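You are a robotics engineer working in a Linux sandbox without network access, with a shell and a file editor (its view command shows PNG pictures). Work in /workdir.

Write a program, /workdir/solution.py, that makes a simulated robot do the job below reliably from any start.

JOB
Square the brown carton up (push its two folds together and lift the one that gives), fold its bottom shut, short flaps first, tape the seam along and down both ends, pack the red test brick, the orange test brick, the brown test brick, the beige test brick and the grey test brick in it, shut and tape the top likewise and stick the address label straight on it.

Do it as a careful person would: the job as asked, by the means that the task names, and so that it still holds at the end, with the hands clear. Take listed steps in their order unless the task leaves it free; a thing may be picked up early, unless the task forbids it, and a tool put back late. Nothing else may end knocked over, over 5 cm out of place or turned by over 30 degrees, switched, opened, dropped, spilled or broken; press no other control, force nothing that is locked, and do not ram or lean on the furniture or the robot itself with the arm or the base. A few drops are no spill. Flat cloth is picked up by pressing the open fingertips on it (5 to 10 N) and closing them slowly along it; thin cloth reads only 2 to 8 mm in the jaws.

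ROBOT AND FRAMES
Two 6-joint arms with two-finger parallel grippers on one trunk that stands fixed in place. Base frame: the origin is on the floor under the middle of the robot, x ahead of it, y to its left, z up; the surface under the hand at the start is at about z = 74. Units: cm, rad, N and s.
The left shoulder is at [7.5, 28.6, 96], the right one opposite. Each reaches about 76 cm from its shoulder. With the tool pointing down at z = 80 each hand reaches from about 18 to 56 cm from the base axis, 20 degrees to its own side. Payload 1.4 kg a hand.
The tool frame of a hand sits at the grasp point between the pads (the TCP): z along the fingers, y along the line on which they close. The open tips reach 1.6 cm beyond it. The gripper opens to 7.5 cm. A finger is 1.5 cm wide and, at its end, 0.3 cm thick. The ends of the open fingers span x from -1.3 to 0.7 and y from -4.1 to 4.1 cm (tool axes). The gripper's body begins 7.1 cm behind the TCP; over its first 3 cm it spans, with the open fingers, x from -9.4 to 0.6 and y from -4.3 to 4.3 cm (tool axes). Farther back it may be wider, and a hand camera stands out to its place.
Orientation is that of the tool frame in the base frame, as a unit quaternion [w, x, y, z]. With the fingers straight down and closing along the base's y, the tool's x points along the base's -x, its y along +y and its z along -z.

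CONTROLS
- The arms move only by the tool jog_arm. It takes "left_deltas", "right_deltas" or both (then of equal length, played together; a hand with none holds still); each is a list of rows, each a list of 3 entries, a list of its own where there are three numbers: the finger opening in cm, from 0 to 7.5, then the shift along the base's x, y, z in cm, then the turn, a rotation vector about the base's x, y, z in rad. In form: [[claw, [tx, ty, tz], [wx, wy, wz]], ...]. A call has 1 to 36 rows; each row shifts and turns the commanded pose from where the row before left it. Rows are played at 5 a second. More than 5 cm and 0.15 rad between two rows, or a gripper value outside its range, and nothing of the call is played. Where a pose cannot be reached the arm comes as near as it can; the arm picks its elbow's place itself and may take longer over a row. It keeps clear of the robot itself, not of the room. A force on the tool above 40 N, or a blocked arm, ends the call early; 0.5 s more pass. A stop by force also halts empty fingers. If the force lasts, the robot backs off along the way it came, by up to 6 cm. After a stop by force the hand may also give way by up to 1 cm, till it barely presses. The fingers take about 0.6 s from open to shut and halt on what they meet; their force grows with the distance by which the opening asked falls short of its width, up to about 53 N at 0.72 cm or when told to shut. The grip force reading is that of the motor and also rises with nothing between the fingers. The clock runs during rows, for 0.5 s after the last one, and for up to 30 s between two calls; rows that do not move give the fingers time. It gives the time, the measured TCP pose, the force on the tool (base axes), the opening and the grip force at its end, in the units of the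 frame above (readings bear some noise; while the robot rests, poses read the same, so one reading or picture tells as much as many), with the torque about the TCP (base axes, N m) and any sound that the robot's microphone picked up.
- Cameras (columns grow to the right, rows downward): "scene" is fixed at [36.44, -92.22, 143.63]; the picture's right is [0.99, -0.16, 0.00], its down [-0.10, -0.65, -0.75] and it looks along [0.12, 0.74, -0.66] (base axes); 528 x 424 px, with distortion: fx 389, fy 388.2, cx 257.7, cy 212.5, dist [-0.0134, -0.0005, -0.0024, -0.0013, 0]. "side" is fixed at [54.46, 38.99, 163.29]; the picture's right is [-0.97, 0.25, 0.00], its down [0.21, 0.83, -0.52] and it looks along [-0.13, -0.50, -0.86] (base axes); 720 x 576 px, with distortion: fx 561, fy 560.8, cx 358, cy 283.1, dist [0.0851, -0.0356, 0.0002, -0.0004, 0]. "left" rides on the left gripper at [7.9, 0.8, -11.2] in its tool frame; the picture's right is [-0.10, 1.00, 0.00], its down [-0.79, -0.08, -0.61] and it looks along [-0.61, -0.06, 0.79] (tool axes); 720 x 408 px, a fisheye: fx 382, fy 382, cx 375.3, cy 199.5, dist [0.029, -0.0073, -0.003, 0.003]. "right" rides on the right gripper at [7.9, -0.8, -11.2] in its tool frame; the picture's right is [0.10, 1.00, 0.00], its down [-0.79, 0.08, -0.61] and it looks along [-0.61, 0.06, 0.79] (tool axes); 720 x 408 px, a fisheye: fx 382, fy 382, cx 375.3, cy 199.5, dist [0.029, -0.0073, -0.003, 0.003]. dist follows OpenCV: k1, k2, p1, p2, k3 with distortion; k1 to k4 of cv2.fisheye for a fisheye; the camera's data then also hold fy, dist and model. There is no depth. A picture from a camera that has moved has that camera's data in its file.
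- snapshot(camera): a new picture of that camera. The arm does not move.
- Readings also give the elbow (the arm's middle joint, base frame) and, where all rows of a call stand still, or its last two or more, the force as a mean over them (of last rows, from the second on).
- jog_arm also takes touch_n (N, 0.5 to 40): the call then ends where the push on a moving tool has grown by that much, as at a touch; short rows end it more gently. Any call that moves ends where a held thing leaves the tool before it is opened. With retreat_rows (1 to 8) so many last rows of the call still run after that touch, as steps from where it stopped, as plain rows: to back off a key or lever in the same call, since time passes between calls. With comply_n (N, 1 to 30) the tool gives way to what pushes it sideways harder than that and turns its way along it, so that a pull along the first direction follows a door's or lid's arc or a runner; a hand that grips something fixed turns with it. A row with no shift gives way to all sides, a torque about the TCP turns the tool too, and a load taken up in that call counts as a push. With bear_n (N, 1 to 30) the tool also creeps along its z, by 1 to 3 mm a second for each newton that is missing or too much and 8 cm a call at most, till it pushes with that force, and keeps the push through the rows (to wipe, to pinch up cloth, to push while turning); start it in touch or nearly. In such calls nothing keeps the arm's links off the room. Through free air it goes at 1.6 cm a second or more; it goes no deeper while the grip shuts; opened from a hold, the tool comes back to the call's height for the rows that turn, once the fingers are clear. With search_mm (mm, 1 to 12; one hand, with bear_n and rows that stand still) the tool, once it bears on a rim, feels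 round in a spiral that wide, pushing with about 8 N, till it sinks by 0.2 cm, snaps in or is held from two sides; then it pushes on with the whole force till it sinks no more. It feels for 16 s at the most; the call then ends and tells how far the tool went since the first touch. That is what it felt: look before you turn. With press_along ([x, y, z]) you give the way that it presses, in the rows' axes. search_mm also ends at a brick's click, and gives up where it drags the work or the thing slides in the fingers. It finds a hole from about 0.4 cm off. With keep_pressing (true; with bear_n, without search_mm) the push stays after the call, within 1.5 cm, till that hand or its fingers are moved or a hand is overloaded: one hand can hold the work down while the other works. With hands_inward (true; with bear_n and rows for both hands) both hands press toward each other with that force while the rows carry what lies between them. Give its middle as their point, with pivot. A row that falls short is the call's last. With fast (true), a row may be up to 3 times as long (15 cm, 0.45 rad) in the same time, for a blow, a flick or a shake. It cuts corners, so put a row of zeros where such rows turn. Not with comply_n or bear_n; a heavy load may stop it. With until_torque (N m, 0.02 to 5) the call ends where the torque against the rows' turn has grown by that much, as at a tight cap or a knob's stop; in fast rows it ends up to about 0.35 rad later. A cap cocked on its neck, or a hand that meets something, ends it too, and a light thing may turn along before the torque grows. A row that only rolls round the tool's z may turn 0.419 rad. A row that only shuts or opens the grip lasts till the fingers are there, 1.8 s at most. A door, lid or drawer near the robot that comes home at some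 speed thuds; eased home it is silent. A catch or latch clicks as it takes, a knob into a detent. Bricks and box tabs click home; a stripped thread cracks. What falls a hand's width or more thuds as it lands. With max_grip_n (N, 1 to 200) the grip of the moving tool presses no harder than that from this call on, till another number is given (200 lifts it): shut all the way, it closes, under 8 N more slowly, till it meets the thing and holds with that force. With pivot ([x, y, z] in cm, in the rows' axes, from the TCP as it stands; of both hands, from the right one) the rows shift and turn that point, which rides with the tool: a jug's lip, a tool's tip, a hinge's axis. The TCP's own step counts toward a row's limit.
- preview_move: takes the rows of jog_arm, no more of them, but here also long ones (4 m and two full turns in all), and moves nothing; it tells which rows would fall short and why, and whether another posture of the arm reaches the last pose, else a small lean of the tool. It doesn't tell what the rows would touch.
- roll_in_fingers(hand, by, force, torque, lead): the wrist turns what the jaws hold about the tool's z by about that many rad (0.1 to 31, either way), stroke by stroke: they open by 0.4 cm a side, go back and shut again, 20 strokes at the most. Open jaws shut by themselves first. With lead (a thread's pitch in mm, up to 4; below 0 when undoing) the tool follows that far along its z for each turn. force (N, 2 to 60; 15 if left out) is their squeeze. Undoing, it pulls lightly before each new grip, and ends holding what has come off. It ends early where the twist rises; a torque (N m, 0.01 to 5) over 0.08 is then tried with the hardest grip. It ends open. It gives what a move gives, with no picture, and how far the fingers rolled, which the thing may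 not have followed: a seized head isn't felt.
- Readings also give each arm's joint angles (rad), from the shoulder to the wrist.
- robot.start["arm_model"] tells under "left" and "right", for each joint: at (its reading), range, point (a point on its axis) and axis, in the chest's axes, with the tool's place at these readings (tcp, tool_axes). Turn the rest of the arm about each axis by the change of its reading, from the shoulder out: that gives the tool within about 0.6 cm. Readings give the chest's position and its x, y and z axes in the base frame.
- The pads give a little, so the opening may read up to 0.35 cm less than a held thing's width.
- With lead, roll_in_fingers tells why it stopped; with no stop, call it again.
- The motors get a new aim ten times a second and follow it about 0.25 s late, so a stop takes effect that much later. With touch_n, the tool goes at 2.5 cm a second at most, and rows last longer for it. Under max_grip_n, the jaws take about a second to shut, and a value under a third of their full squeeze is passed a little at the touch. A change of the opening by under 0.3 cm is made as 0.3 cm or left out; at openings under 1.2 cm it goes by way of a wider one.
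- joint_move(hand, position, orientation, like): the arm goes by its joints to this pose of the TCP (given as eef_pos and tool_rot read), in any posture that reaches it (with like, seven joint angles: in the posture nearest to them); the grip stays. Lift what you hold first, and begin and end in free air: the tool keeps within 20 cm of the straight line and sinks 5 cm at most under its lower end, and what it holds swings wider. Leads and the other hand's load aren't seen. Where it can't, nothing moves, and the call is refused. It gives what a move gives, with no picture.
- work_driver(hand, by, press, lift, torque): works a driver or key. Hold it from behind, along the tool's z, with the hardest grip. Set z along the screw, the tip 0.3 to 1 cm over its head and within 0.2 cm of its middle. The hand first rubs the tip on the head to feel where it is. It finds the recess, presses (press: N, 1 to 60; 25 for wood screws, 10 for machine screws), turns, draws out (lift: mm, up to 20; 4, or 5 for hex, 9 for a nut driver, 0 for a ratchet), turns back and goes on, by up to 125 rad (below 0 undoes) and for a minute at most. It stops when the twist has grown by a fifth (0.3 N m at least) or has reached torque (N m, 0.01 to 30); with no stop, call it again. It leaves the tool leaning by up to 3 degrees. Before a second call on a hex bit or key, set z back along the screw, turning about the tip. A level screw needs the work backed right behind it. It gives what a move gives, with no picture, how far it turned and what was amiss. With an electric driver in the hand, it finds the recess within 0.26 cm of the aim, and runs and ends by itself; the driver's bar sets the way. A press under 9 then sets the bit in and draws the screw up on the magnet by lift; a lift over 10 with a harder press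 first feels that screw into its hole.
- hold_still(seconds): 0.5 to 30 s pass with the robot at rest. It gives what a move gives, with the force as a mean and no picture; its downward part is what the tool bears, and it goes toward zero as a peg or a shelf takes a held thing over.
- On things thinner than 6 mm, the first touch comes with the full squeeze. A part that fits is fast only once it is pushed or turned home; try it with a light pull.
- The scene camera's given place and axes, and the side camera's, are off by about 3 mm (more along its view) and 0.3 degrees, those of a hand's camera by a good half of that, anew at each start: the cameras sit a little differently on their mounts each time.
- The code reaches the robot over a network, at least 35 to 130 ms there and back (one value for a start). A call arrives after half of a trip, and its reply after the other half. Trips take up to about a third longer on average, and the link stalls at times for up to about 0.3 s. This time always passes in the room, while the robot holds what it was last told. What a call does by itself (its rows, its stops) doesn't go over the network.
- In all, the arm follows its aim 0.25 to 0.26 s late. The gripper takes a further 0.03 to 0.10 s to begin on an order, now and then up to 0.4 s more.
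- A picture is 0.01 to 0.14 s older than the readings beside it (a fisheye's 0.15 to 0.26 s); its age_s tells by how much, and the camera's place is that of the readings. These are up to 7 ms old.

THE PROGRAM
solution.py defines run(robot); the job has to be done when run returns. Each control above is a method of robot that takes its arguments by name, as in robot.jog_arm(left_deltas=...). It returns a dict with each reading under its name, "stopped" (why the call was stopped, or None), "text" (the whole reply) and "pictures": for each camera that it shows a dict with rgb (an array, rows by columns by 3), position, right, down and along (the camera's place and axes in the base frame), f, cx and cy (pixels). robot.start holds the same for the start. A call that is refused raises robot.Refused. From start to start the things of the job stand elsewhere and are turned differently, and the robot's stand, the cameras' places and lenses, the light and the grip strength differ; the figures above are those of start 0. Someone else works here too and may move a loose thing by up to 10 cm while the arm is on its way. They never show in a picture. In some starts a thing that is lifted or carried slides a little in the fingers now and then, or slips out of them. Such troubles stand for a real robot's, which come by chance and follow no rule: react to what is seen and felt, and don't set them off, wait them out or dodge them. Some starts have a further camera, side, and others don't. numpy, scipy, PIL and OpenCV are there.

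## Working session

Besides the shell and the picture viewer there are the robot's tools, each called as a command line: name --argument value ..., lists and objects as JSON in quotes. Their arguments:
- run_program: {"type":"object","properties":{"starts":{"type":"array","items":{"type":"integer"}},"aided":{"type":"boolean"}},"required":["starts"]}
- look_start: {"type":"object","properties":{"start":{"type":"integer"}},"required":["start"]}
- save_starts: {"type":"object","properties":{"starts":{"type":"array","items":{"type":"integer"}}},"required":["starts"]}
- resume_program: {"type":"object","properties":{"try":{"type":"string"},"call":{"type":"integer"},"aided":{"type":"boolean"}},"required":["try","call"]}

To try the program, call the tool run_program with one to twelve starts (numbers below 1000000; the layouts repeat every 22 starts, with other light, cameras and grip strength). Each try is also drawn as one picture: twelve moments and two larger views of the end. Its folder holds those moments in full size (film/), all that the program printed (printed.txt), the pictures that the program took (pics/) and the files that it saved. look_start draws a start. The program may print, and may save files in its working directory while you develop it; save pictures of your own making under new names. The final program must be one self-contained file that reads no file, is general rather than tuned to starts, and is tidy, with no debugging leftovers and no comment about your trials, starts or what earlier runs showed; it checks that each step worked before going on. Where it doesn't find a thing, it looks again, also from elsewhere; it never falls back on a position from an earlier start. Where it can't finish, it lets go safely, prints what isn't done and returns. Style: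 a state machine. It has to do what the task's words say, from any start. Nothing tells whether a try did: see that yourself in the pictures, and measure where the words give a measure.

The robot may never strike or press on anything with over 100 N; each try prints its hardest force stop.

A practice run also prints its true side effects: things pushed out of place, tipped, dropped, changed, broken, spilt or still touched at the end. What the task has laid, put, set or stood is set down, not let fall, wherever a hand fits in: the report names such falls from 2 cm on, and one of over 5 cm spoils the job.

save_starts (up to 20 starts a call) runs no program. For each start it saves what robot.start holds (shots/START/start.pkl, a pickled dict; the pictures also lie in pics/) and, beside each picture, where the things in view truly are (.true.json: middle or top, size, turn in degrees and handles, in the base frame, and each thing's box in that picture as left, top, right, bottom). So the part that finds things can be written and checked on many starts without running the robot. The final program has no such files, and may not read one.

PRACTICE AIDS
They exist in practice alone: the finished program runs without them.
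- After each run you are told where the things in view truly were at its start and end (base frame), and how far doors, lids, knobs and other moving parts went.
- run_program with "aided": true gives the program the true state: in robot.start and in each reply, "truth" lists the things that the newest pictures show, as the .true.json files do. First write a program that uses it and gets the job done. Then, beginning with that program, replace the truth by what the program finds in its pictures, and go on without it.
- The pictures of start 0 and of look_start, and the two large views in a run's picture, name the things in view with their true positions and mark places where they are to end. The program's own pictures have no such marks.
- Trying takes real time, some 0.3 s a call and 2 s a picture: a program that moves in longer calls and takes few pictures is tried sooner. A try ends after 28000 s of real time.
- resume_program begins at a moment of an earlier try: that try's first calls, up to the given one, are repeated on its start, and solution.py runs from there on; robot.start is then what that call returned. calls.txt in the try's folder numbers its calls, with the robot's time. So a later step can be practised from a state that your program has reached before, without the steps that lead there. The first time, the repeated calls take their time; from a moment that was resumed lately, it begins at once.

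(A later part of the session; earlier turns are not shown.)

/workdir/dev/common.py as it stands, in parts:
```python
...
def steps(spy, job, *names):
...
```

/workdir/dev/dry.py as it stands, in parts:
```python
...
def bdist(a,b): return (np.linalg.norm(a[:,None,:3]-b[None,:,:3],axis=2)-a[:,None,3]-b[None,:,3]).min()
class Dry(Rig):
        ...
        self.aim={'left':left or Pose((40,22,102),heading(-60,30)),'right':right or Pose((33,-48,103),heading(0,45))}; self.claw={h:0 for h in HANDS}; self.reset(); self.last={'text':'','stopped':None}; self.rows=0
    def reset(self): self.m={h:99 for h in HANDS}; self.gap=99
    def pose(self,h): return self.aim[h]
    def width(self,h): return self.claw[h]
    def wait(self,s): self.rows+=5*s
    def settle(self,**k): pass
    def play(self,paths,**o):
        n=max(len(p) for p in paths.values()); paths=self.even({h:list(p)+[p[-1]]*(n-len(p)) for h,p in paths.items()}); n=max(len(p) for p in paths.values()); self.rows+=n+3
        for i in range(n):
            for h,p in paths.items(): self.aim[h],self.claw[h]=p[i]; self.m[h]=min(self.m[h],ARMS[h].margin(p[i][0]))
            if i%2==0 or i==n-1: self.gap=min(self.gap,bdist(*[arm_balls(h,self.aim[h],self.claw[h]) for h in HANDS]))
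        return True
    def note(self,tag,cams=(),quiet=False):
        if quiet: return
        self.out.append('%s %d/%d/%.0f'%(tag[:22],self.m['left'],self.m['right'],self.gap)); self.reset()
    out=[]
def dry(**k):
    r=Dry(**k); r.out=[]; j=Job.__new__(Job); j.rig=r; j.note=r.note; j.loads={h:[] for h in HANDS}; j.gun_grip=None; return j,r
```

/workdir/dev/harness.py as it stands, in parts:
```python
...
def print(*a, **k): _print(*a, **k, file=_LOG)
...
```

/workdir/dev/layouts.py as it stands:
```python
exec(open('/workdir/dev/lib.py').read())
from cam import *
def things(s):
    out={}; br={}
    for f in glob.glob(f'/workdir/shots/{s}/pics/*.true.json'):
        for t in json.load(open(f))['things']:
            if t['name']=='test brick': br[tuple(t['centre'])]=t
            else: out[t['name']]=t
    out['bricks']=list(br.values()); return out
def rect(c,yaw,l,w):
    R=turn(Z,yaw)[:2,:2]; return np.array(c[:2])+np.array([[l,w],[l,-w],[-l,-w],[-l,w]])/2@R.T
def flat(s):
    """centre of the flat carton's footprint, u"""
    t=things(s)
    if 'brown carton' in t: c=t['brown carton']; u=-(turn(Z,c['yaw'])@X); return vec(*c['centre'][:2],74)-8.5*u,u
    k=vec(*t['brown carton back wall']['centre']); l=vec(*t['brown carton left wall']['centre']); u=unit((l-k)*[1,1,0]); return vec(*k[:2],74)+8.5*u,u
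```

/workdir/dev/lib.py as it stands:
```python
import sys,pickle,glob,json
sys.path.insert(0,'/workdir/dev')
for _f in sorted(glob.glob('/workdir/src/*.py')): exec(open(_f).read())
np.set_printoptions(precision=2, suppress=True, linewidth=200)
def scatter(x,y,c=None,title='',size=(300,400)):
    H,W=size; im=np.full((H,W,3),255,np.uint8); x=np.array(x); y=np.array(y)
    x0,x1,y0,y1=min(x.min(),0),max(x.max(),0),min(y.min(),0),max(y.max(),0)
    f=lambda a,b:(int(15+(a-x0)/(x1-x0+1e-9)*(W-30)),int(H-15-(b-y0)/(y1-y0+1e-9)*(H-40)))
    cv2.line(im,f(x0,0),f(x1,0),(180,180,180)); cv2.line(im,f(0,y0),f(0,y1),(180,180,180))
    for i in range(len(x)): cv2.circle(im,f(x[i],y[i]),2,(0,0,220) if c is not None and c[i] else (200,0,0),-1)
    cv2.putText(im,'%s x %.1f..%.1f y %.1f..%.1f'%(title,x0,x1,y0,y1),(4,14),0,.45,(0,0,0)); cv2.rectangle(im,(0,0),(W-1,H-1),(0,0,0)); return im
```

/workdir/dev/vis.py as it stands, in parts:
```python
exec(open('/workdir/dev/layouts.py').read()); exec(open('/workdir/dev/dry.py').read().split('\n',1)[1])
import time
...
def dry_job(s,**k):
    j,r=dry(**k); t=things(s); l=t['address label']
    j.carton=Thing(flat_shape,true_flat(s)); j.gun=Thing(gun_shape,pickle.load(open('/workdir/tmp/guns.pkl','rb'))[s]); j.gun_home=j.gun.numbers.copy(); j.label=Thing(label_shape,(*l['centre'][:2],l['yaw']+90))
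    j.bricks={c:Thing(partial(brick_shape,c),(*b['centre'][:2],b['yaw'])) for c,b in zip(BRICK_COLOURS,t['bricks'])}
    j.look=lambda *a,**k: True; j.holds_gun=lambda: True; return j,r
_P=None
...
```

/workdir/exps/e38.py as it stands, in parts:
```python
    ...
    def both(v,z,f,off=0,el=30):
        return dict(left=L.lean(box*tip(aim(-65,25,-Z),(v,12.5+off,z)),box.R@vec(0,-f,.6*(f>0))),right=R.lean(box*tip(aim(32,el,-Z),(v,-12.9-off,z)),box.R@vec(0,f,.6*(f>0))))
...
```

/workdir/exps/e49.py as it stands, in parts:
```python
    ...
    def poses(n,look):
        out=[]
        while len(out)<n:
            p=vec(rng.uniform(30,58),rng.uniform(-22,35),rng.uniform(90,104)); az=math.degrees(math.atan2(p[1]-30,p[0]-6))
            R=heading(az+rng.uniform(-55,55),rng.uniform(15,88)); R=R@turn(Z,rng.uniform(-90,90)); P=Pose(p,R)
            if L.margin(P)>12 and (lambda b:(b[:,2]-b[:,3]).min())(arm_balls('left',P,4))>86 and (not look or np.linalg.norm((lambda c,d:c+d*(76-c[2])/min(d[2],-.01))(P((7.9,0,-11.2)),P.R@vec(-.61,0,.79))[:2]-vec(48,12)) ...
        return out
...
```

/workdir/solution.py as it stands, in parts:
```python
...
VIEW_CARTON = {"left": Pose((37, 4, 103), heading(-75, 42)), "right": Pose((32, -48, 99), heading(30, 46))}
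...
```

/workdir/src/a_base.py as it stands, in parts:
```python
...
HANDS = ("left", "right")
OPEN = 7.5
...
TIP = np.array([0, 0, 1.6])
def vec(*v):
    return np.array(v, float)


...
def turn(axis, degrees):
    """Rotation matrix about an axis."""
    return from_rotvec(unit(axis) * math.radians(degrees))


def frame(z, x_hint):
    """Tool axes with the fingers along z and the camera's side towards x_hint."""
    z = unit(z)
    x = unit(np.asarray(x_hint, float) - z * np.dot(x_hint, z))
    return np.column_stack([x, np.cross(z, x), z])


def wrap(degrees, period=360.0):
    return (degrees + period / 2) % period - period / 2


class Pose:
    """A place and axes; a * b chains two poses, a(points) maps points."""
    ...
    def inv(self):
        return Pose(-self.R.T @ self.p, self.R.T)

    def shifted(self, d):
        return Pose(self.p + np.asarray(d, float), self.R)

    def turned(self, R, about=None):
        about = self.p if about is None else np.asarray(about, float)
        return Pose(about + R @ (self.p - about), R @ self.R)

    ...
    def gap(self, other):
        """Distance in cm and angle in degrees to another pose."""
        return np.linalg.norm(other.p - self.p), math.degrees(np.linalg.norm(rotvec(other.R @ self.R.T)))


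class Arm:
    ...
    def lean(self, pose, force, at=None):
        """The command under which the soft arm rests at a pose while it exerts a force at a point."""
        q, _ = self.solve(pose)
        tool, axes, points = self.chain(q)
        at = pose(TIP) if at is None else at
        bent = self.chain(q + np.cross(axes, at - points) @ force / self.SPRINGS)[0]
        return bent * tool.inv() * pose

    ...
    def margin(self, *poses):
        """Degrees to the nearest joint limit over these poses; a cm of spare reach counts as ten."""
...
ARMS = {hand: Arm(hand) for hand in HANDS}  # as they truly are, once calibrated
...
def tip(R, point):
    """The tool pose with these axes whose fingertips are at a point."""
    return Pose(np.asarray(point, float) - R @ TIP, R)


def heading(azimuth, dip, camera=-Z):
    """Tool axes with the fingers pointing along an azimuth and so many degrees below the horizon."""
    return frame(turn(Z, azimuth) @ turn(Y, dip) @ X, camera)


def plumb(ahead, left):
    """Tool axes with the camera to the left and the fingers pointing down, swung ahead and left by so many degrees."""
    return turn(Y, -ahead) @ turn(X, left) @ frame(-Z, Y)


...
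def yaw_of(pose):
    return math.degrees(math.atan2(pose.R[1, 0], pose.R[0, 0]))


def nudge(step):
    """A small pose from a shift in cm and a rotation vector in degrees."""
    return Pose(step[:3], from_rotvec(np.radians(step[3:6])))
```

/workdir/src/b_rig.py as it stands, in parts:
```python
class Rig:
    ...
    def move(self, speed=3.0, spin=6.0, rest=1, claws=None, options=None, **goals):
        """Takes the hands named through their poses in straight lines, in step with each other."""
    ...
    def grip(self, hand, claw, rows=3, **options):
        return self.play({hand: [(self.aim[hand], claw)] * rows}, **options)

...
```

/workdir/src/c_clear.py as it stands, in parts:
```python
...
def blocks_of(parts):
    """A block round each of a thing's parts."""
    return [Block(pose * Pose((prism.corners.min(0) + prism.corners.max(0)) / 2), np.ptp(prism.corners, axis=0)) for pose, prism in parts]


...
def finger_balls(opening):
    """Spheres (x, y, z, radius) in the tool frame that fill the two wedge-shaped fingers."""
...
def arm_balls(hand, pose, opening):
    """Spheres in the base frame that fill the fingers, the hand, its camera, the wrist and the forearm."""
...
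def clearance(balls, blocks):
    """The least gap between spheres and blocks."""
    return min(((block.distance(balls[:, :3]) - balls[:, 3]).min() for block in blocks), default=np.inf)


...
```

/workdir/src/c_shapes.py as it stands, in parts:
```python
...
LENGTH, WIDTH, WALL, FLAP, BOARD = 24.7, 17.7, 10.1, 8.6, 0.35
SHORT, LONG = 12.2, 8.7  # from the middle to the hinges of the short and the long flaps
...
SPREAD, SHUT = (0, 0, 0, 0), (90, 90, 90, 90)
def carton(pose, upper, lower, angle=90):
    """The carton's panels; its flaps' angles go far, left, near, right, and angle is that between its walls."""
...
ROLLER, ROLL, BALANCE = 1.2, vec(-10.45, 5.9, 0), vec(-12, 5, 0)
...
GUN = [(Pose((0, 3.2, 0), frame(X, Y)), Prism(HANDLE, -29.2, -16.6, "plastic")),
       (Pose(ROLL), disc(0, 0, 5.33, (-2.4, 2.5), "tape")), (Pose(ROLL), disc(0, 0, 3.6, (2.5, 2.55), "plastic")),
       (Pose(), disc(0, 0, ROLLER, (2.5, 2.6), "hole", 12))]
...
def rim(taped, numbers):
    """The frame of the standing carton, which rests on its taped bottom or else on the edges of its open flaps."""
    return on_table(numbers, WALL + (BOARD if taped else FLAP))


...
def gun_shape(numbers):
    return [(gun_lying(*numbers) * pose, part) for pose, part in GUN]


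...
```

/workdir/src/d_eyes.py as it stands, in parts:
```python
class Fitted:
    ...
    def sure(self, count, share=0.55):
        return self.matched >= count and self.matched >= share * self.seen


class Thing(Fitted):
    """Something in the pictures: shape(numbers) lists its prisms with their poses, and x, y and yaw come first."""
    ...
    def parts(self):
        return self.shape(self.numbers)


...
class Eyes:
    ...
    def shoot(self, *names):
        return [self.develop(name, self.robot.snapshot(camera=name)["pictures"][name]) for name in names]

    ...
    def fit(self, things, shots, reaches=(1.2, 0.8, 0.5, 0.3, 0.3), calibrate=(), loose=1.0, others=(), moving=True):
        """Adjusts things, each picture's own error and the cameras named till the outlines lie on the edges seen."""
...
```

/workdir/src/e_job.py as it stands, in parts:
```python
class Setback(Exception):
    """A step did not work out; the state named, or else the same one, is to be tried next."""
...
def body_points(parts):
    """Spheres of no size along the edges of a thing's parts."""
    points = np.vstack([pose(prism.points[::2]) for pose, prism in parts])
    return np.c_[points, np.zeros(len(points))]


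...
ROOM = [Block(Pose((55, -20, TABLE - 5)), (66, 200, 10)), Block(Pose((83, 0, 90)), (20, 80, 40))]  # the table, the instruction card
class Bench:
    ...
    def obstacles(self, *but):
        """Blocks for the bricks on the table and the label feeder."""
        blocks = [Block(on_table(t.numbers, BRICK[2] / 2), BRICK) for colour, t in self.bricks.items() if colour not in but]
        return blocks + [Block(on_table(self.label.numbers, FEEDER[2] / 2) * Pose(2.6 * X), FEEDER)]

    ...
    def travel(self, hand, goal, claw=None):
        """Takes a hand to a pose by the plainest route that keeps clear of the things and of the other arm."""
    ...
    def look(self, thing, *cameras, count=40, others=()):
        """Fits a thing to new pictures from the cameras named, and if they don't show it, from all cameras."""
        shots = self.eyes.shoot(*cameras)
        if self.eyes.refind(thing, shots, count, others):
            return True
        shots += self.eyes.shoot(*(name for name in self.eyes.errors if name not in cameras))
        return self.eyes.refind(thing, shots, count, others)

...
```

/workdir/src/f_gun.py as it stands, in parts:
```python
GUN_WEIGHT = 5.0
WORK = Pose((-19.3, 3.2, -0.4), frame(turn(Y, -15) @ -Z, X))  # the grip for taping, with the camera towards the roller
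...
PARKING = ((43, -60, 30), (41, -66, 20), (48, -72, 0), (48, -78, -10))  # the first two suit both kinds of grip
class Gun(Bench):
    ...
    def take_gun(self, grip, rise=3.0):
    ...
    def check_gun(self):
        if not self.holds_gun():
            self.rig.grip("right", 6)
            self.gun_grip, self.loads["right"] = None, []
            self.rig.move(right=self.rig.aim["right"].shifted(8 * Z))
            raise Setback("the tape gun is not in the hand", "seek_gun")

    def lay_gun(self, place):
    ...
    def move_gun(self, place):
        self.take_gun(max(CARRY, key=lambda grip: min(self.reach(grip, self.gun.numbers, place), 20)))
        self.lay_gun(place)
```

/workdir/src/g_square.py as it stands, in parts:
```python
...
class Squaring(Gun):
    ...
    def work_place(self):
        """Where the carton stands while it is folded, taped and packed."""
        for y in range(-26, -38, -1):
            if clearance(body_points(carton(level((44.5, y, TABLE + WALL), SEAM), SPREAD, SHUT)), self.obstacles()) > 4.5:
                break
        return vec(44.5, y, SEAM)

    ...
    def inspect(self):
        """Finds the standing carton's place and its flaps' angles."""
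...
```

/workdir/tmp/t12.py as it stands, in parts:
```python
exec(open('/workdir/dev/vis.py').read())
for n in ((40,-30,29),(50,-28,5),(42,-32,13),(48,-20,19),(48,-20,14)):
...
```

```bash
cd /workdir; cat > src/h_flaps.py <<'E'


def on_flap(out, angle, radius, lift=0.0):
    """A point over a flap's outer face and that face's normal, in the carton's frame.

    out is the way that the flap's wall faces; angle is 0 for an open flap and 90 for a shut one."""
    hinge = LONG * out if out[0] else SHORT * out - 0.4 * Z
    fold = turn(np.cross(out, Z), angle)
    return hinge + fold @ (radius * Z + lift * out), fold @ out


class Folding(Squaring):
    """Folding the upper flaps of the standing carton."""

    @property
    def box(self):
        return rim(self.upright, self.carton.numbers)

    def at(self, hand, R, point, force=(0, 0, 0)):
        """The command that holds the fingertips at a point of the carton, pushing with a force."""
        return ARMS[hand].lean(self.box * tip(R, point), self.box.R @ vec(*force))

    def bearing(self, force):
        """The command with which the left hand bears on the carton with a force, or as much of it as the soft arm allows."""
        force = self.box.R @ vec(*force)
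        reach = self.rest.gap(ARMS["left"].lean(self.rest, force))[0]
        return ARMS["left"].lean(self.rest, force * min(1.0, 8.4 / max(reach, 1e-6)))

    def bear_down(self, pose, push):
        """Presses the left fingertips down at a pose, from the height at which they are read to be."""
        self.rest = pose.shifted((self.rig.pose("left")(TIP) - pose(TIP)) * Z)
        return self.rig.move(left=self.bearing((0, 0, -push)), speed=1, rest=2)

    def ready(self, claws, **poses):
        """Takes the hands to their poses by the standing carton, poses(), and makes sure that it has not been moved."""
        before = self.box
        for hand, pose in poses.items():
            self.travel(hand, pose, claws[hand])
        self.rig.settle(**poses)
        if not self.look(self.carton, "scene", *poses, count=60):
            raise Setback("the carton was not where it had been", "seek_carton")
        distance, angle = before.gap(self.box)
        if distance > 2 or angle > 7:
            raise Setback("the carton has been moved", "seek_carton")

    def poke(self, hand, side, angle, push=0.0, lift=0.5):
        """The closed fingertips on the short flap at the left (side 1) or the right (side -1)."""
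        point, normal = on_flap(side * Y, angle, 6.5, lift)
        if hand == "left":
            R = heading(-88, np.interp(angle, [0, 90], [25, 33]))
        elif side < 0:
            R = plumb(np.interp(angle, [0, 90, 148], [32, 18, 10]), np.interp(angle, [0, 90, 148], [5, -22, -32]))
        else:
            R = plumb(np.interp(angle, [40, 90, 148], [25, 18, 10]), np.interp(angle, [40, 90, 148], [-18, -5, 8]))
        return self.at(hand, R, point, -push * normal)

    def short_flaps(self):
        """Folds both short flaps in together, then each in turn far past shut, so that they stay down."""
        rig, deepest = self.rig, 132 if self.upright else 147
        _, at_left, _, at_right = np.minimum(self.carton.numbers[4:], 40)
        self.ready({"left": 0, "right": 0}, right=self.poke("right", -1, at_right, lift=4), left=self.poke("left", 1, at_left, lift=4))
        sweep = [(a, f) for a, f in ((-10, 0), (0, 0), (15, 3), (30, 4), (50, 4), (70, 4), (88, 3)) if a > min(at_left, at_right) - 8]
        rig.move(left=[self.poke("left", 1, a, f) for a, f in sweep], right=[self.poke("right", -1, a, f) for a, f in sweep], speed=1)
        self.note("both")
        rig.move(right=[self.poke("right", -1, a, 4) for a in (110, 125, deepest)], speed=1)
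        rig.wait(8)
        self.note("right over")
        rig.move(right=[self.poke("right", -1, a) for a in (120, 90, 65)], left=[self.poke("left", 1, a) for a in (70, 45, 25)], speed=1.5)
        back = self.at("left", heading(-88, 30), (0, LENGTH / 2 + 0.5, -3))
        rig.move(left=[self.poke("left", 1, 0, lift=4), back.shifted(2 * self.box.R[:, 1]), back])
        rig.move(right=[self.poke("right", 1, 40, lift=5), self.poke("right", 1, 40)])
        rig.move(right=[self.poke("right", 1, a, 4) for a in (65, 90, 110, 125, deepest)], speed=1)
        rig.wait(8)
        self.note("left over")
        rig.move(right=[self.poke("right", 1, a) for a in (120, 90, 65)], speed=1.5)
        rig.move(right=rig.aim["right"].shifted(9 * Z), left=back.shifted(6 * self.box.R[:, 1] + 5 * Z))
        self.carton.numbers[[5, 7]] = self.carton.expected[[5, 7]] = 82
        self.inspect()
        if self.carton.numbers[[5, 7]].min() < 70:
            raise Setback("the short flaps do not stay down")

    def on_near(self, across, height, dip, force=(0, 0, 0)):
        return self.at("right", heading(12, dip), (across, -3, height), force)

    def on_far(self, angle, roll, opening=0.0, radius=7.0, force=(0, 0, 0), along=8.0, dip=20):
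        """The left hand with its far finger on the far flap, rolled with it by so much."""
        rolled = turn(-Y, roll)
        point = on_flap(X, angle, radius, 0.17)[0] + along * Y - rolled @ X * max(opening, 0.35) / 2
        return self.at("left", rolled @ heading(-90, dip), point, force)

    def long_flaps(self):
        """The left hand pinches the far flap, the right pushes the near one down, and the left folds its own and holds both."""
        rig, far = self.rig, min(self.carton.numbers[4], 55)
        self.ready({"left": OPEN, "right": 0}, right=self.on_near(-13, 8, 45), left=self.on_far(far, far, along=16))
        rig.move(left=self.on_far(far, far), right=self.on_near(-12, 7.3, 45), speed=1.5)
        rig.move(left=self.on_far(far, far, force=(0, 0, -1)), claws={"left": 0}, rest=3)
        self.note("pinched %.2f" % rig.width("left"))
        if rig.width("left") < 0.12:
            raise Setback("the far flap is not in the fingers", "seek_carton")
        upright = far if far > 25 else 0
        rig.move(left=self.on_far(upright, upright, force=(0, 0, -1)), speed=1, rest=2)
        held = rig.pose("left").inv() * self.box

        def follow():
            pinch = (self.box * held.inv())(TIP)
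            box = self.box.turned(turn(Z, wrap(yaw_of(rig.pose("left") * held) - yaw_of(self.box))), pinch)
            self.carton.numbers[:3] = *(box.p + rig.pose("left")(TIP) - pinch)[:2], yaw_of(box)
            self.note("follow %s" % self.carton.numbers[:3].round(1))

        def push(*steps):
            firm = upright == 0
            rig.move(right=[self.on_near(across, height, dip, (ahead * firm, 0, -down)) for across, height, dip, ahead, down in steps],
                     left=[self.on_far(upright, upright, force=(-ahead * firm, 0, -1)) for *_, ahead, _ in steps], speed=1, rest=2)

        push((-9, 7.3, 45, 2, 0), (-5.5, 6.5, 45, 6, 2), (-3, 4, 50, 4, 5))
        follow()
        push((-3, 0.3, 55, 0, 8))
        follow()
        rig.move(left=[self.on_far(a, a + 6, force=(0, 0, -1)) for a in (20, 40, 60, 72) if a > upright], speed=1, spin=5, rest=15)
        self.note("far 72")
        rig.move(left=[self.on_far(a, a, force=(0, 0, -1)) for a in (58, 45)], speed=1, spin=5)
        rig.play({"left": [(self.on_far(45, roll, w, 7.5, (-1, 0, -1)), w) for roll, w in zip(np.linspace(45, 0, 10), np.linspace(1.5, 6, 10))]})
        self.note("opened")
        for angle, dip, force, w in ((45, 24, 0, 6), (60, 30, 4, 5), (75, 36, 5, 4), (90, 42, 6, 4)):
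            normal = on_flap(X, angle, 0)[1]
            rig.move(left=self.on_far(angle, 0, w, 7, -force * normal, 6, dip).shifted(0.6 * Z), claws={"left": w}, speed=1)
        for _ in range(2):
            self.bear_down(self.box * tip(heading(-90, 42), (0, 6, 0)), 11)
        self.note("pressed")
        rig.move(right=[self.on_near(-5, 6, 50), self.on_near(-10, 10, 50).shifted(-8 * Y)])
        self.carton.numbers[3:] = self.carton.expected[3:] = 90
        self.travel("right", VIEW_CARTON["right"], OPEN)
        if not self.look(self.carton, "scene", *HANDS, count=60) or self.carton.numbers[[4, 6]].min() < 80:
            raise Setback("the long flaps are not shut", "seek_carton")
E
cat > src/z_job.py <<'E'


class Job(Folding):
    tries = 0
    upright = False
E
python3 - <<'E'
p='/workdir/dev/dry.py'; s=open(p).read()
s=s.replace("self.gap=99\n    def pose","self.gap=99; self.room=99\n    job=None\n    def pose")
s=s.replace("            if i%2==0 or i==n-1: self.gap=min(self.gap,bdist(*[arm_balls(h,self.aim[h],self.claw[h]) for h in HANDS]))",
"""            if i%2==0 or i==n-1:
                b=[arm_balls(h,self.aim[h],self.claw[h]) for h in HANDS]; self.gap=min(self.gap,bdist(*b))
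                if self.job: self.room=min(self.room,clearance(np.vstack(b),self.job.obstacles()+ROOM[1:]))""")
s=s.replace("'%s %d/%d/%.0f'%(tag[:22],self.m['left'],self.m['right'],self.gap)","'%s %d/%d/%.0f'%(tag[:22 if tag[:3]=='tra' else 7],self.m['left'],self.m['right'],self.gap)+(' ROOM%.0f'%self.room if self.room<2 else '')")
open(p,'w').write(s)
p='/workdir/dev/vis.py'; s=open(p).read()
s=s.replace("j.holds_gun=lambda: True; return j,r","j.holds_gun=lambda: True; r.job=j; return j,r")
s+='''
def dry_standing(s,upright,dy=0):
    j,r=dry_job(s,**VIEW_CARTON); j.upright=upright; j.gun.numbers=vec(*PARKING[1]); r.width=lambda h:1
    j.carton=Thing(partial(standing_shape,upright),(*(j.work_place()+(0,dy,0)),90,*SPREAD),(8,15,15,15,15))
    if upright: j.bricks={}
    return j,r
'''
open(p,'w').write(s)
E
cat > tmp/t13.py <<'E'
exec(open('/workdir/dev/vis.py').read())
for s,u in ((4,0),(5,0),(0,0),(4,1),(5,1),(6,1)):
    j,r=dry_standing(s,u); j.short_flaps(); j.note('insp'); j.long_flaps(); j.note('end')
    print(s,u,'|'.join(r.out))
E
python3 tmp/t13.py
```

```text
4 0 both 49/9/-0|right o 99/48/-0|left ov 60/30/-1|inspect 43/3/-1|insp 99/99/99|pinched 49/13/19|follow  62/33/12|follow  64/46/12|far 72 31/99/9|opened 34/99/8|pressed 52/99/5|end 99/9/11
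5 0 both 33/2/-1|right o 99/50/-1|left ov 35/35/-1|inspect 43/3/-1|insp 99/99/99|pinched 49/12/19|follow  57/23/11|follow  57/40/12|far 72 39/99/9|opened 43/99/8|pressed 3/99/5|end 99/6/11
0 0 both 49/9/-0|right o 99/48/-0|left ov 60/30/-1|inspect 43/3/-1|insp 99/99/99|pinched 49/13/19|follow  62/33/12|follow  64/46/12|far 72 31/99/9|opened 34/99/8|pressed 52/99/5|end 99/9/11
4 1 both 49/10/-0|right o 99/56/-0|left ov 52/30/-1|inspect 43/3/-0|insp 99/99/99|pinched 49/14/19|follow  62/44/12|follow  64/40/12|far 72 18/99/9|opened 21/99/8|pressed 54/99/5|end 99/9/11
5 1 both 49/10/-0|right o 99/57/-0|left ov 52/41/-1|inspect 43/3/-1|insp 99/99/99|pinched 49/14/19|follow  67/43/12|follow  67/45/12|far 72 28/99/9|opened 31/99/8|pressed 28/99/5|end 99/9/11
6 1 both 49/10/-0|right o 99/56/-0|left ov 52/30/-1|inspect 43/3/-0|insp 99/99/99|pinched 49/14/19|follow  62/44/12|follow  64/40/12|far 72 18/99/9|opened 21/99/8|pressed 54/99/5|end 99/9/11
```

```bash
cd /workdir; cat >> dev/vis.py <<'E'
def names():
    n=len(finger_balls(0)); return ['fin']*n+['body']*12+['neck']*2+['stalk']*6+['cam']+['wr0','wr1','wr2','pitch']+['fore']*6+['upper']*7
def closest(L,R,wl=0,wr=0):
    a,b=arm_balls('left',L,wl),arm_balls('right',R,wr); d=np.linalg.norm(a[:,None,:3]-b[None,:,:3],axis=2)-a[:,None,3]-b[None,:,3]; i,k=np.unravel_index(d.argmin(),d.shape); N=names(); return '%.1f %s-%s'%(d.min(),N[i],N[k])
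E
cat > tmp/t14.py <<'E'
exec(open('/workdir/dev/vis.py').read())
j,r=dry_standing(4,0)
for a,f in ((0,0),(50,4),(70,4),(88,3)): print(a,closest(j.poke('left',1,a,f),j.poke('right',-1,a,f)), 'unloaded',closest(j.poke('left',1,a),j.poke('right',-1,a)))
for a in (110,125,147): print(a,closest(j.poke('left',1,88,3),j.poke('right',-1,a,4)))
back = j.at("left", heading(-88, 30), (0, LENGTH / 2 + 0.5, -3))
for a in (40,65,90,125,147): print('L',a,closest(back,j.poke('right',1,a,4)),closest(back,j.poke('right',1,a,0,5)))
E
python3 tmp/t14.py
```

```text
0 19.4 fin-cam unloaded 19.4 fin-cam
50 4.8 fin-cam unloaded 5.2 fin-cam
70 1.4 body-cam unloaded 1.4 fin-cam
88 -0.3 body-cam unloaded -0.4 fin-cam
110 -0.3 fin-cam
125 -0.4 fin-cam
147 -0.0 fin-cam
L 40 1.4 body-cam 0.5 wr2-cam
L 65 0.4 body-cam 1.2 wr2-cam
L 90 0.2 body-cam 3.8 wr2-cam
L 125 -0.6 body-cam 3.8 body-cam
L 147 -1.4 body-cam 2.8 fin-cam
```

```bash
cd /workdir; cat > tmp/t14.py <<'E'
exec(open('/workdir/dev/vis.py').read())
for s,u in ((4,0),(5,1)):
  j,r=dry_standing(s,u)
  for cam,v in ((X,2),(-X,-2),(-X,0)):
   for dip in (15,25):
    def L(a,f): 
        p,n=on_flap(Y,a,6.5,.5); return j.at('left',heading(-88,dip,cam),p+v*X,-f*n)
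    back = j.at("left", heading(-88, dip,cam), (0, LENGTH / 2 + 0.5, -3))
    fl=blocks_of(carton(j.box,(0,88,0,88),SPREAD))
    print(u,cam,v,dip,closest(L(88,3),j.poke('right',-1,88,3)),closest(L(88,0),j.poke('right',-1,147)),'|',[closest(back,j.poke('right',1,a,4)) for a in (40,90,147)],'m %.0f'%ARMS['left'].margin(L(0,0),L(88,3),back),'clr %.1f'%clearance(arm_balls('left',L(88,0),0)[20:],fl))
E
python3 tmp/t14.py
```

```text
0 [1. 0. 0.] 2 15 5.8 body-cam -0.7 fin-cam | ['4.2 wr2-cam', '6.4 fin-fin', '2.8 fin-fin'] m 26 clr 0.0
0 [1. 0. 0.] 2 25 4.2 body-cam -0.8 fin-cam | ['1.2 wr2-cam', '5.4 body-cam', '2.7 fin-fin'] m 25 clr 0.8
0 [-1. -0. -0.] -2 15 6.3 body-cam -1.6 fin-cam | ['8.3 fin-fin', '6.5 fin-fin', '2.8 fin-fin'] m 32 clr 0.1
0 [-1. -0. -0.] -2 25 4.7 body-cam -1.7 fin-cam | ['6.9 wr2-cam', '6.5 fin-fin', '2.7 fin-fin'] m 34 clr 0.8
0 [-1. -0. -0.] 0 15 7.0 body-cam -0.6 fin-cam | ['8.3 fin-fin', '6.5 fin-fin', '2.8 fin-fin'] m 33 clr 0.1
0 [-1. -0. -0.] 0 25 5.6 body-cam -0.6 fin-cam | ['6.9 wr2-cam', '6.5 fin-fin', '2.7 fin-fin'] m 35 clr 0.1
1 [1. 0. 0.] 2 15 6.0 body-cam -0.7 fin-cam | ['4.2 wr2-cam', '6.3 fin-fin', '2.5 fin-fin'] m 26 clr 0.0
1 [1. 0. 0.] 2 25 4.4 body-cam -0.8 fin-cam | ['1.2 wr2-cam', '5.4 wr2-cam', '2.5 fin-fin'] m 27 clr 0.8
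1 [-1. -0. -0.] -2 15 6.5 body-cam -1.6 fin-cam | ['8.3 wr2-cam', '6.3 fin-fin', '2.5 fin-fin'] m 27 clr 0.1
1 [-1. -0. -0.] -2 25 5.0 body-cam -1.7 fin-cam | ['6.6 wr2-cam', '6.3 fin-fin', '2.5 fin-fin'] m 32 clr 0.8
1 [-1. -0. -0.] 0 15 7.2 body-cam -0.6 fin-cam | ['8.3 wr2-cam', '6.3 fin-fin', '2.5 fin-fin'] m 27 clr 0.1
1 [-1. -0. -0.] 0 25 5.8 body-cam -0.6 fin-cam | ['6.6 wr2-cam', '6.3 fin-fin', '2.5 fin-fin'] m 33 clr 0.1
```

```bash
cd /workdir; python3 - <<'E'
p='/workdir/src/h_flaps.py'; s=open(p).read()
s=s.replace('R = heading(-88, np.interp(angle, [0, 90], [25, 33]))','R, point = heading(-88, 22, -X), point + 0.5 * X')
s=s.replace('[5, -22, -32]','[5, -16, -20]').replace('heading(-88, 30), (0, LENGTH','heading(-88, 22, -X), (0, LENGTH')
s=s.replace('''        rig.move(right=[self.poke("right", -1, a, 4) for a in (110, 125, deepest)], speed=1)''','''        rig.move(right=[self.poke("right", -1, a, 4) for a in (110, 125, deepest)], speed=1)''')
open(p,'w').write(s)
E
cat > tmp/t14.py <<'E'
exec(open('/workdir/dev/vis.py').read())
j,r=dry_standing(4,0)
for a in (88,110,125,147):
    fl=blocks_of(carton(j.box,(0,88,0,a),SPREAD)); R=j.poke('right',-1,a,0)
    print(a,closest(j.poke('left',1,88,3),j.poke('right',-1,a,4)),closest(j.poke('left',1,88,0),R),'%.1f'%clearance(arm_balls('right',R,0)[12:],fl))
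for a in (40,65,88,110,125,147):
    fl=blocks_of(carton(j.box,(0,a,0,86),SPREAD)); R=j.poke('right',1,a,0); print('L',a,'%.1f'%clearance(arm_balls('right',R,0)[12:],fl))
for a in (0,30,60,88):
    fl=blocks_of(carton(j.box,(0,a,0,a),SPREAD)); print('left',a,'%.1f'%clearance(arm_balls('left',j.poke('left',1,a),0)[12:],fl),'%.1f'%clearance(arm_balls('right',j.poke('right',-1,a),0)[12:],fl))
E
python3 tmp/t14.py; python3 tmp/t13.py
```

```text
88 7.7 body-cam 6.6 body-cam 1.1
110 6.5 fin-cam 4.4 fin-cam 1.0
125 5.6 fin-cam 3.3 fin-cam 1.0
147 5.2 fin-cam 2.3 fin-cam -0.2
L 40 0.7
L 65 1.4
L 88 1.1
L 110 1.5
L 125 1.9
L 147 1.6
left 0 1.9 0.0
left 30 2.1 0.9
left 60 0.7 1.8
left 88 -0.0 1.1
4 0 both 34/9/8|right o 99/44/5|left ov 33/30/3|inspect 34/3/4|insp 99/99/99|pinched 49/13/19|follow  62/33/12|follow  64/46/12|far 72 31/99/9|opened 34/99/8|pressed 52/99/5|end 99/9/11
5 0 both 32/2/8|right o 99/44/6|left ov 31/35/3|inspect 32/3/4|insp 99/99/99|pinched 49/12/19|follow  57/23/11|follow  57/40/12|far 72 39/99/9|opened 43/99/8|pressed 3/99/5|end 99/6/11
0 0 both 34/9/8|right o 99/44/5|left ov 33/30/3|inspect 34/3/4|insp 99/99/99|pinched 49/13/19|follow  62/33/12|follow  64/46/12|far 72 31/99/9|opened 34/99/8|pressed 52/99/5|end 99/9/11
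4 1 both 34/10/8|right o 99/59/5|left ov 29/30/3|inspect 32/3/5|insp 99/99/99|pinched 49/14/19|follow  62/44/12|follow  64/40/12|far 72 18/99/9|opened 21/99/8|pressed 54/99/5|end 99/9/11
5 1 both 32/10/8|right o 99/62/6|left ov 31/41/3|inspect 32/3/4|insp 99/99/99|pinched 49/14/19|follow  67/43/12|follow  67/45/12|far 72 28/99/9|opened 31/99/8|pressed 28/99/5|end 99/9/11
6 1 both 34/10/8|right o 99/59/5|left ov 29/30/3|inspect 32/3/5|insp 99/99/99|pinched 49/14/19|follow  62/44/12|follow  64/40/12|far 72 18/99/9|opened 21/99/8|pressed 54/99/5|end 99/9/11
```

```bash
cd /workdir; sed -i 's/R, point = heading(-88, 22, -X), point + 0.5 \* X/R = heading(-88, 24, -X)/; s/heading(-88, 22, -X), (0, LENGTH/heading(-88, 24, -X), (0, LENGTH/' src/h_flaps.py; ls runs/050*/pics/*right.png runs/038*/pics/*right.png runs/037*/pics/*.png 2>/dev/null | tail -30
```

```text
runs/037_start4/pics/160_left.png
runs/037_start4/pics/176_right.png
runs/037_start4/pics/188_scene.png
runs/037_start4/pics/190_scene.png
runs/037_start4/pics/192_scene.png
runs/037_start4/pics/193_left.png
runs/037_start4/pics/195_scene.png
runs/037_start4/pics/196_left.png
runs/037_start4/pics/198_scene.png
runs/037_start4/pics/199_left.png
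runs/037_start4/pics/200_side.png
runs/050_start4/pics/116_right.png
```

```bash
cd /workdir; python3 - <<'E'
import cv2,numpy as np
a=cv2.imread('runs/037_start4/pics/176_right.png'); b=cv2.imread('runs/037_start4/pics/199_left.png')
cv2.imwrite('tmp/s.png',np.vstack([a,b]))
E
```

```text
(no output)
```

View /workdir/tmp/s.png

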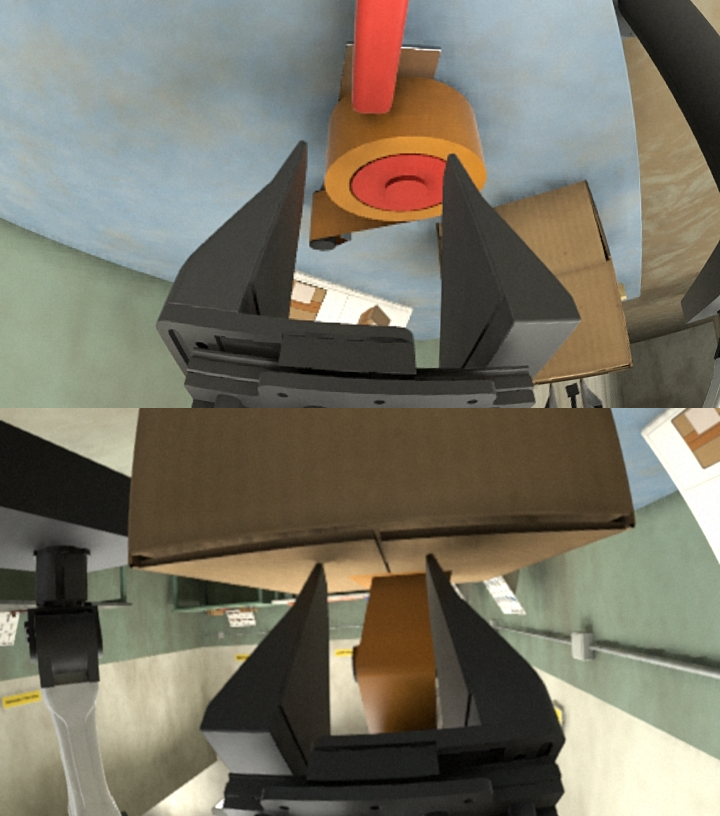

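```bash
cd /workdir; cat > src/i_tape.py <<'E'


TAIL = 5.8  # how far the roller goes down each end wall
END = LENGTH / 2 + ROLLER


def held_gun(hand, grip, numbers):
    """The gun in the hand, shifted and turned there by six numbers."""
    return [(hand * nudge(numbers) * grip.inv() * pose, part) for pose, part in GUN]


class Taping(Folding):
    """Taping the seam from the right end wall to the left one, while the left hand holds the carton."""

    def stage_gun(self):
        """Lays the gun where the grip for taping is within reach."""
        if self.reach(WORK, self.gun.numbers) < 4:
            room = blocks_of(self.carton.parts())
            self.move_gun(next((p for p in PARKING[:2] if clearance(body_points(gun_shape(p)), room) > 9), PARKING[1]))

    def gun_at(self, along, height, slope):
        """The gun with its roller at a point over the seam; slope is the handle's, 90 when upright."""
        nose = -(turn(X, slope) @ Y)
        return self.box * Pose((0, along, height), np.column_stack([nose, np.cross(-X, nose), -X]))

    def roller(self, along, height, slope, force=(0, 0)):
        """The command with which the roller presses there, along the seam and upward."""
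        gun, arm = self.gun_at(along, height, slope), ARMS["right"]
        return arm.lean(arm.lean(gun * self.gun_grip, self.box.R @ vec(0, *force), gun.p), GUN_WEIGHT * Z, gun(BALANCE))

    def roller_place(self):
        return (self.box.inv() * self.rig.pose("right") * self.gun_grip.inv()).p

    def fit_gun(self):
        """Finds how the gun truly sits in the hand."""
        gun = Thing(partial(held_gun, self.rig.pose("right"), self.gun_grip), np.zeros(6), (0.8, 0.4, 0.5, 2, 4, 2))
        self.eyes.fit([gun], self.eyes.shoot("scene", *HANDS), (2.0, 1.5, 1.0, 0.6, 0.4), others=self.carton.parts())
        self.note("gun fit %s %d/%d" % (gun.numbers, gun.matched, gun.seen))
        if gun.sure(30):
            self.gun_grip = self.gun_grip * nudge(gun.numbers).inv()

    def tape(self):
        rig = self.rig

        def roll(*steps, left=None, speed=0.5):
            hands = {"left": [self.bearing(force) for force in left]} if left else {}
            ran = rig.move(right=[self.roller(*step) for step in steps], **hands, speed=speed, spin=3, rest=2)
            self.note("roll %s -> %s F%s" % (np.round(steps[-1][:3], 1), self.roller_place().round(1), (self.box.R.T @ rig.force("right")).round()), ["scene"])
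            self.check_gun()
            if not ran:
                raise Setback("the taping was stopped")

        def on_edge(side, angle, slope, push):
            """The roller on the upper edge at one end; angle is 0 on the top and 90 on the wall."""
            _, *normal = turn(X, -side * angle) @ Z
            return (*(vec(side * LENGTH / 2, 0.17) + ROLLER * vec(*normal)), slope, -push * vec(*normal))

        def hold(height, force=(0, 0, 0)):
            return self.at("left", heading(-130, 27 if self.upright else 17), (6.3, 6, height), force)

        self.take_gun(WORK)
        self.travel("right", self.roller(-END - 5, 2, 95))
        rig.settle(right=self.gun_at(-END - 5, 2, 95) * self.gun_grip)
        self.fit_gun()
        roll((-END - 2, -TAIL, 105), speed=1.5)
        roll((-END, -TAIL, 105), (-END, -TAIL, 105, (4, 0)), left=[(0, 0, -11), (0, -3, -11)])
        roll((-END, 0, 105, (4, 1)))
        roll(on_edge(-1, 60, 100, 4), on_edge(-1, 30, 92, 5), on_edge(-1, 0, 85, 7), left=[(0, -2.5, -11), (0, -1.5, -11), (0, 0, -11)])
        roll((-3, 1.37, 80, (1, -9)), speed=0.6)
        rig.move(left=[self.at("left", heading(-90, 38), (0, 5, 2)), hold(3)], speed=1.5)
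        rig.move(left=[hold(0.6), hold(0.6, (0, 0, -3))], claws={"left": 0}, speed=1)
        self.bear_down(hold(0.6), 9)
        roll((4, 1.37, 60, (1, -9)), (10.5, 1.37, 42, (1, -7)), speed=0.6)
        roll(on_edge(1, 0, 40, 3))
        roll(on_edge(1, 45, 40, 2), (END, -0.8, 40, (-1, 0)))
        roll((END, -0.8, 40, (-4, 0)), left=[(0, 3, -9)])
        roll((END, -TAIL, 40, (-4, -1)), speed=0.4)
        roll((END + 0.3, -TAIL, 40), left=[(0, 0, -3)])
        rig.move(left=[hold(5), self.at("left", heading(-110, 20), (14, 26, 12)), Pose((44, 22, 100), heading(-70, 25))], claws={"left": OPEN})
        for slope in (55, 65, 72):
            roll((END + 0.3, -TAIL, slope), speed=1)
        roll((END + 6, -TAIL, 72), speed=0.7)
        roll((END + 6, 8, 65), speed=2)
        self.note("cut", ["left"])
        self.lay_gun(self.gun.numbers)
E
sed -i 's/class Job(Folding)/class Job(Taping)/' src/z_job.py
cat > tmp/t13.py <<'E'
exec(open('/workdir/dev/vis.py').read())
for s,u in ((4,0),(5,0),(4,1),(5,1),(6,1),(13,1)):
    j,r=dry_standing(s,u); j.long_flaps(); r.out.clear(); j.fit_gun=lambda: j.note('fit'); r.force=lambda h:np.zeros(3); j.tape(); j.note('end')
    print(s,u,'|'.join(r.out))
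E
python3 tmp/t13.py
```

```text
4 0 fit 99/9/11|roll [- 99/22/24|roll [- 62/19/24|roll [- 99/18/24|roll [- 62/20/24|roll [- 99/40/16|roll [1 24/35/7|roll [1 99/29/7|roll [1 99/25/6|roll [1 29/21/6|roll [1 99/21/7|roll [1 26/22/6|roll [1 19/27/6|roll [1 99/36/27|roll [1 99/36/30|roll [1 99/36/26|roll [1 99/38/27|cut 99/99/99|end 99/15/29
5 0 fit 99/2/11|roll [- 99/17/22|roll [- 35/13/22|roll [- 99/13/22|roll [- 35/14/22|roll [- 99/31/17|roll [1 -6/35/7 ROOM1|roll [1 99/33/10 ROOM1|roll [1 99/28/9 ROOM1|roll [1 6/25/9 ROOM1|roll [1 99/25/8 ROOM2|roll [1 5/25/6 ROOM2|roll [1 -11/26/6|roll [1 99/29/32|roll [1 99/31/36|roll [1 99/32/32|roll [1 99/38/32|cut 99/99/99|end 99/3/34
4 1 fit 99/9/11|roll [- 99/22/26|roll [- 53/19/26|roll [- 99/18/26|roll [- 53/20/26|roll [- 99/34/16|roll [1 18/24/5|roll [1 99/28/5|roll [1 99/25/5|roll [1 28/21/5|roll [1 99/21/6|roll [1 26/22/6|roll [1 14/23/6|roll [1 99/21/25|roll [1 99/19/28|roll [1 99/20/25|roll [1 99/29/25|cut 99/99/99|end 99/3/26
5 1 fit 99/9/11|roll [- 99/17/23|roll [- 37/13/22|roll [- 99/13/22|roll [- 37/14/22|roll [- 99/31/16|roll [1 -15/18/7|roll [1 99/19/7|roll [1 99/20/6|roll [1 -8/20/6|roll [1 99/14/7|roll [1 -9/14/6|roll [1 -19/13/6|roll [1 99/13/31|roll [1 99/13/34|roll [1 99/14/31|roll [1 99/20/31|cut 99/99/99|end 99/3/32
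6 1 fit 99/9/11|roll [- 99/22/26|roll [- 53/19/26|roll [- 99/18/26|roll [- 53/20/26|roll [- 99/34/16|roll [1 18/24/5|roll [1 99/28/5|roll [1 99/25/5|roll [1 28/21/5|roll [1 99/21/6|roll [1 26/22/6|roll [1 14/23/6|roll [1 99/21/25|roll [1 99/19/28|roll [1 99/20/25|roll [1 99/29/25|cut 99/99/99|end 99/3/26
13 1 fit 99/9/11|roll [- 99/22/26|roll [- 53/19/26|roll [- 99/18/26|roll [- 53/20/26|roll [- 99/34/16|roll [1 18/24/5|roll [1 99/28/5|roll [1 99/25/5|roll [1 28/21/5|roll [1 99/21/6|roll [1 26/22/6|roll [1 14/23/6|roll [1 99/21/25|roll [1 99/19/28|roll [1 99/20/25|roll [1 99/29/25|cut 99/99/99|end 99/3/26
```

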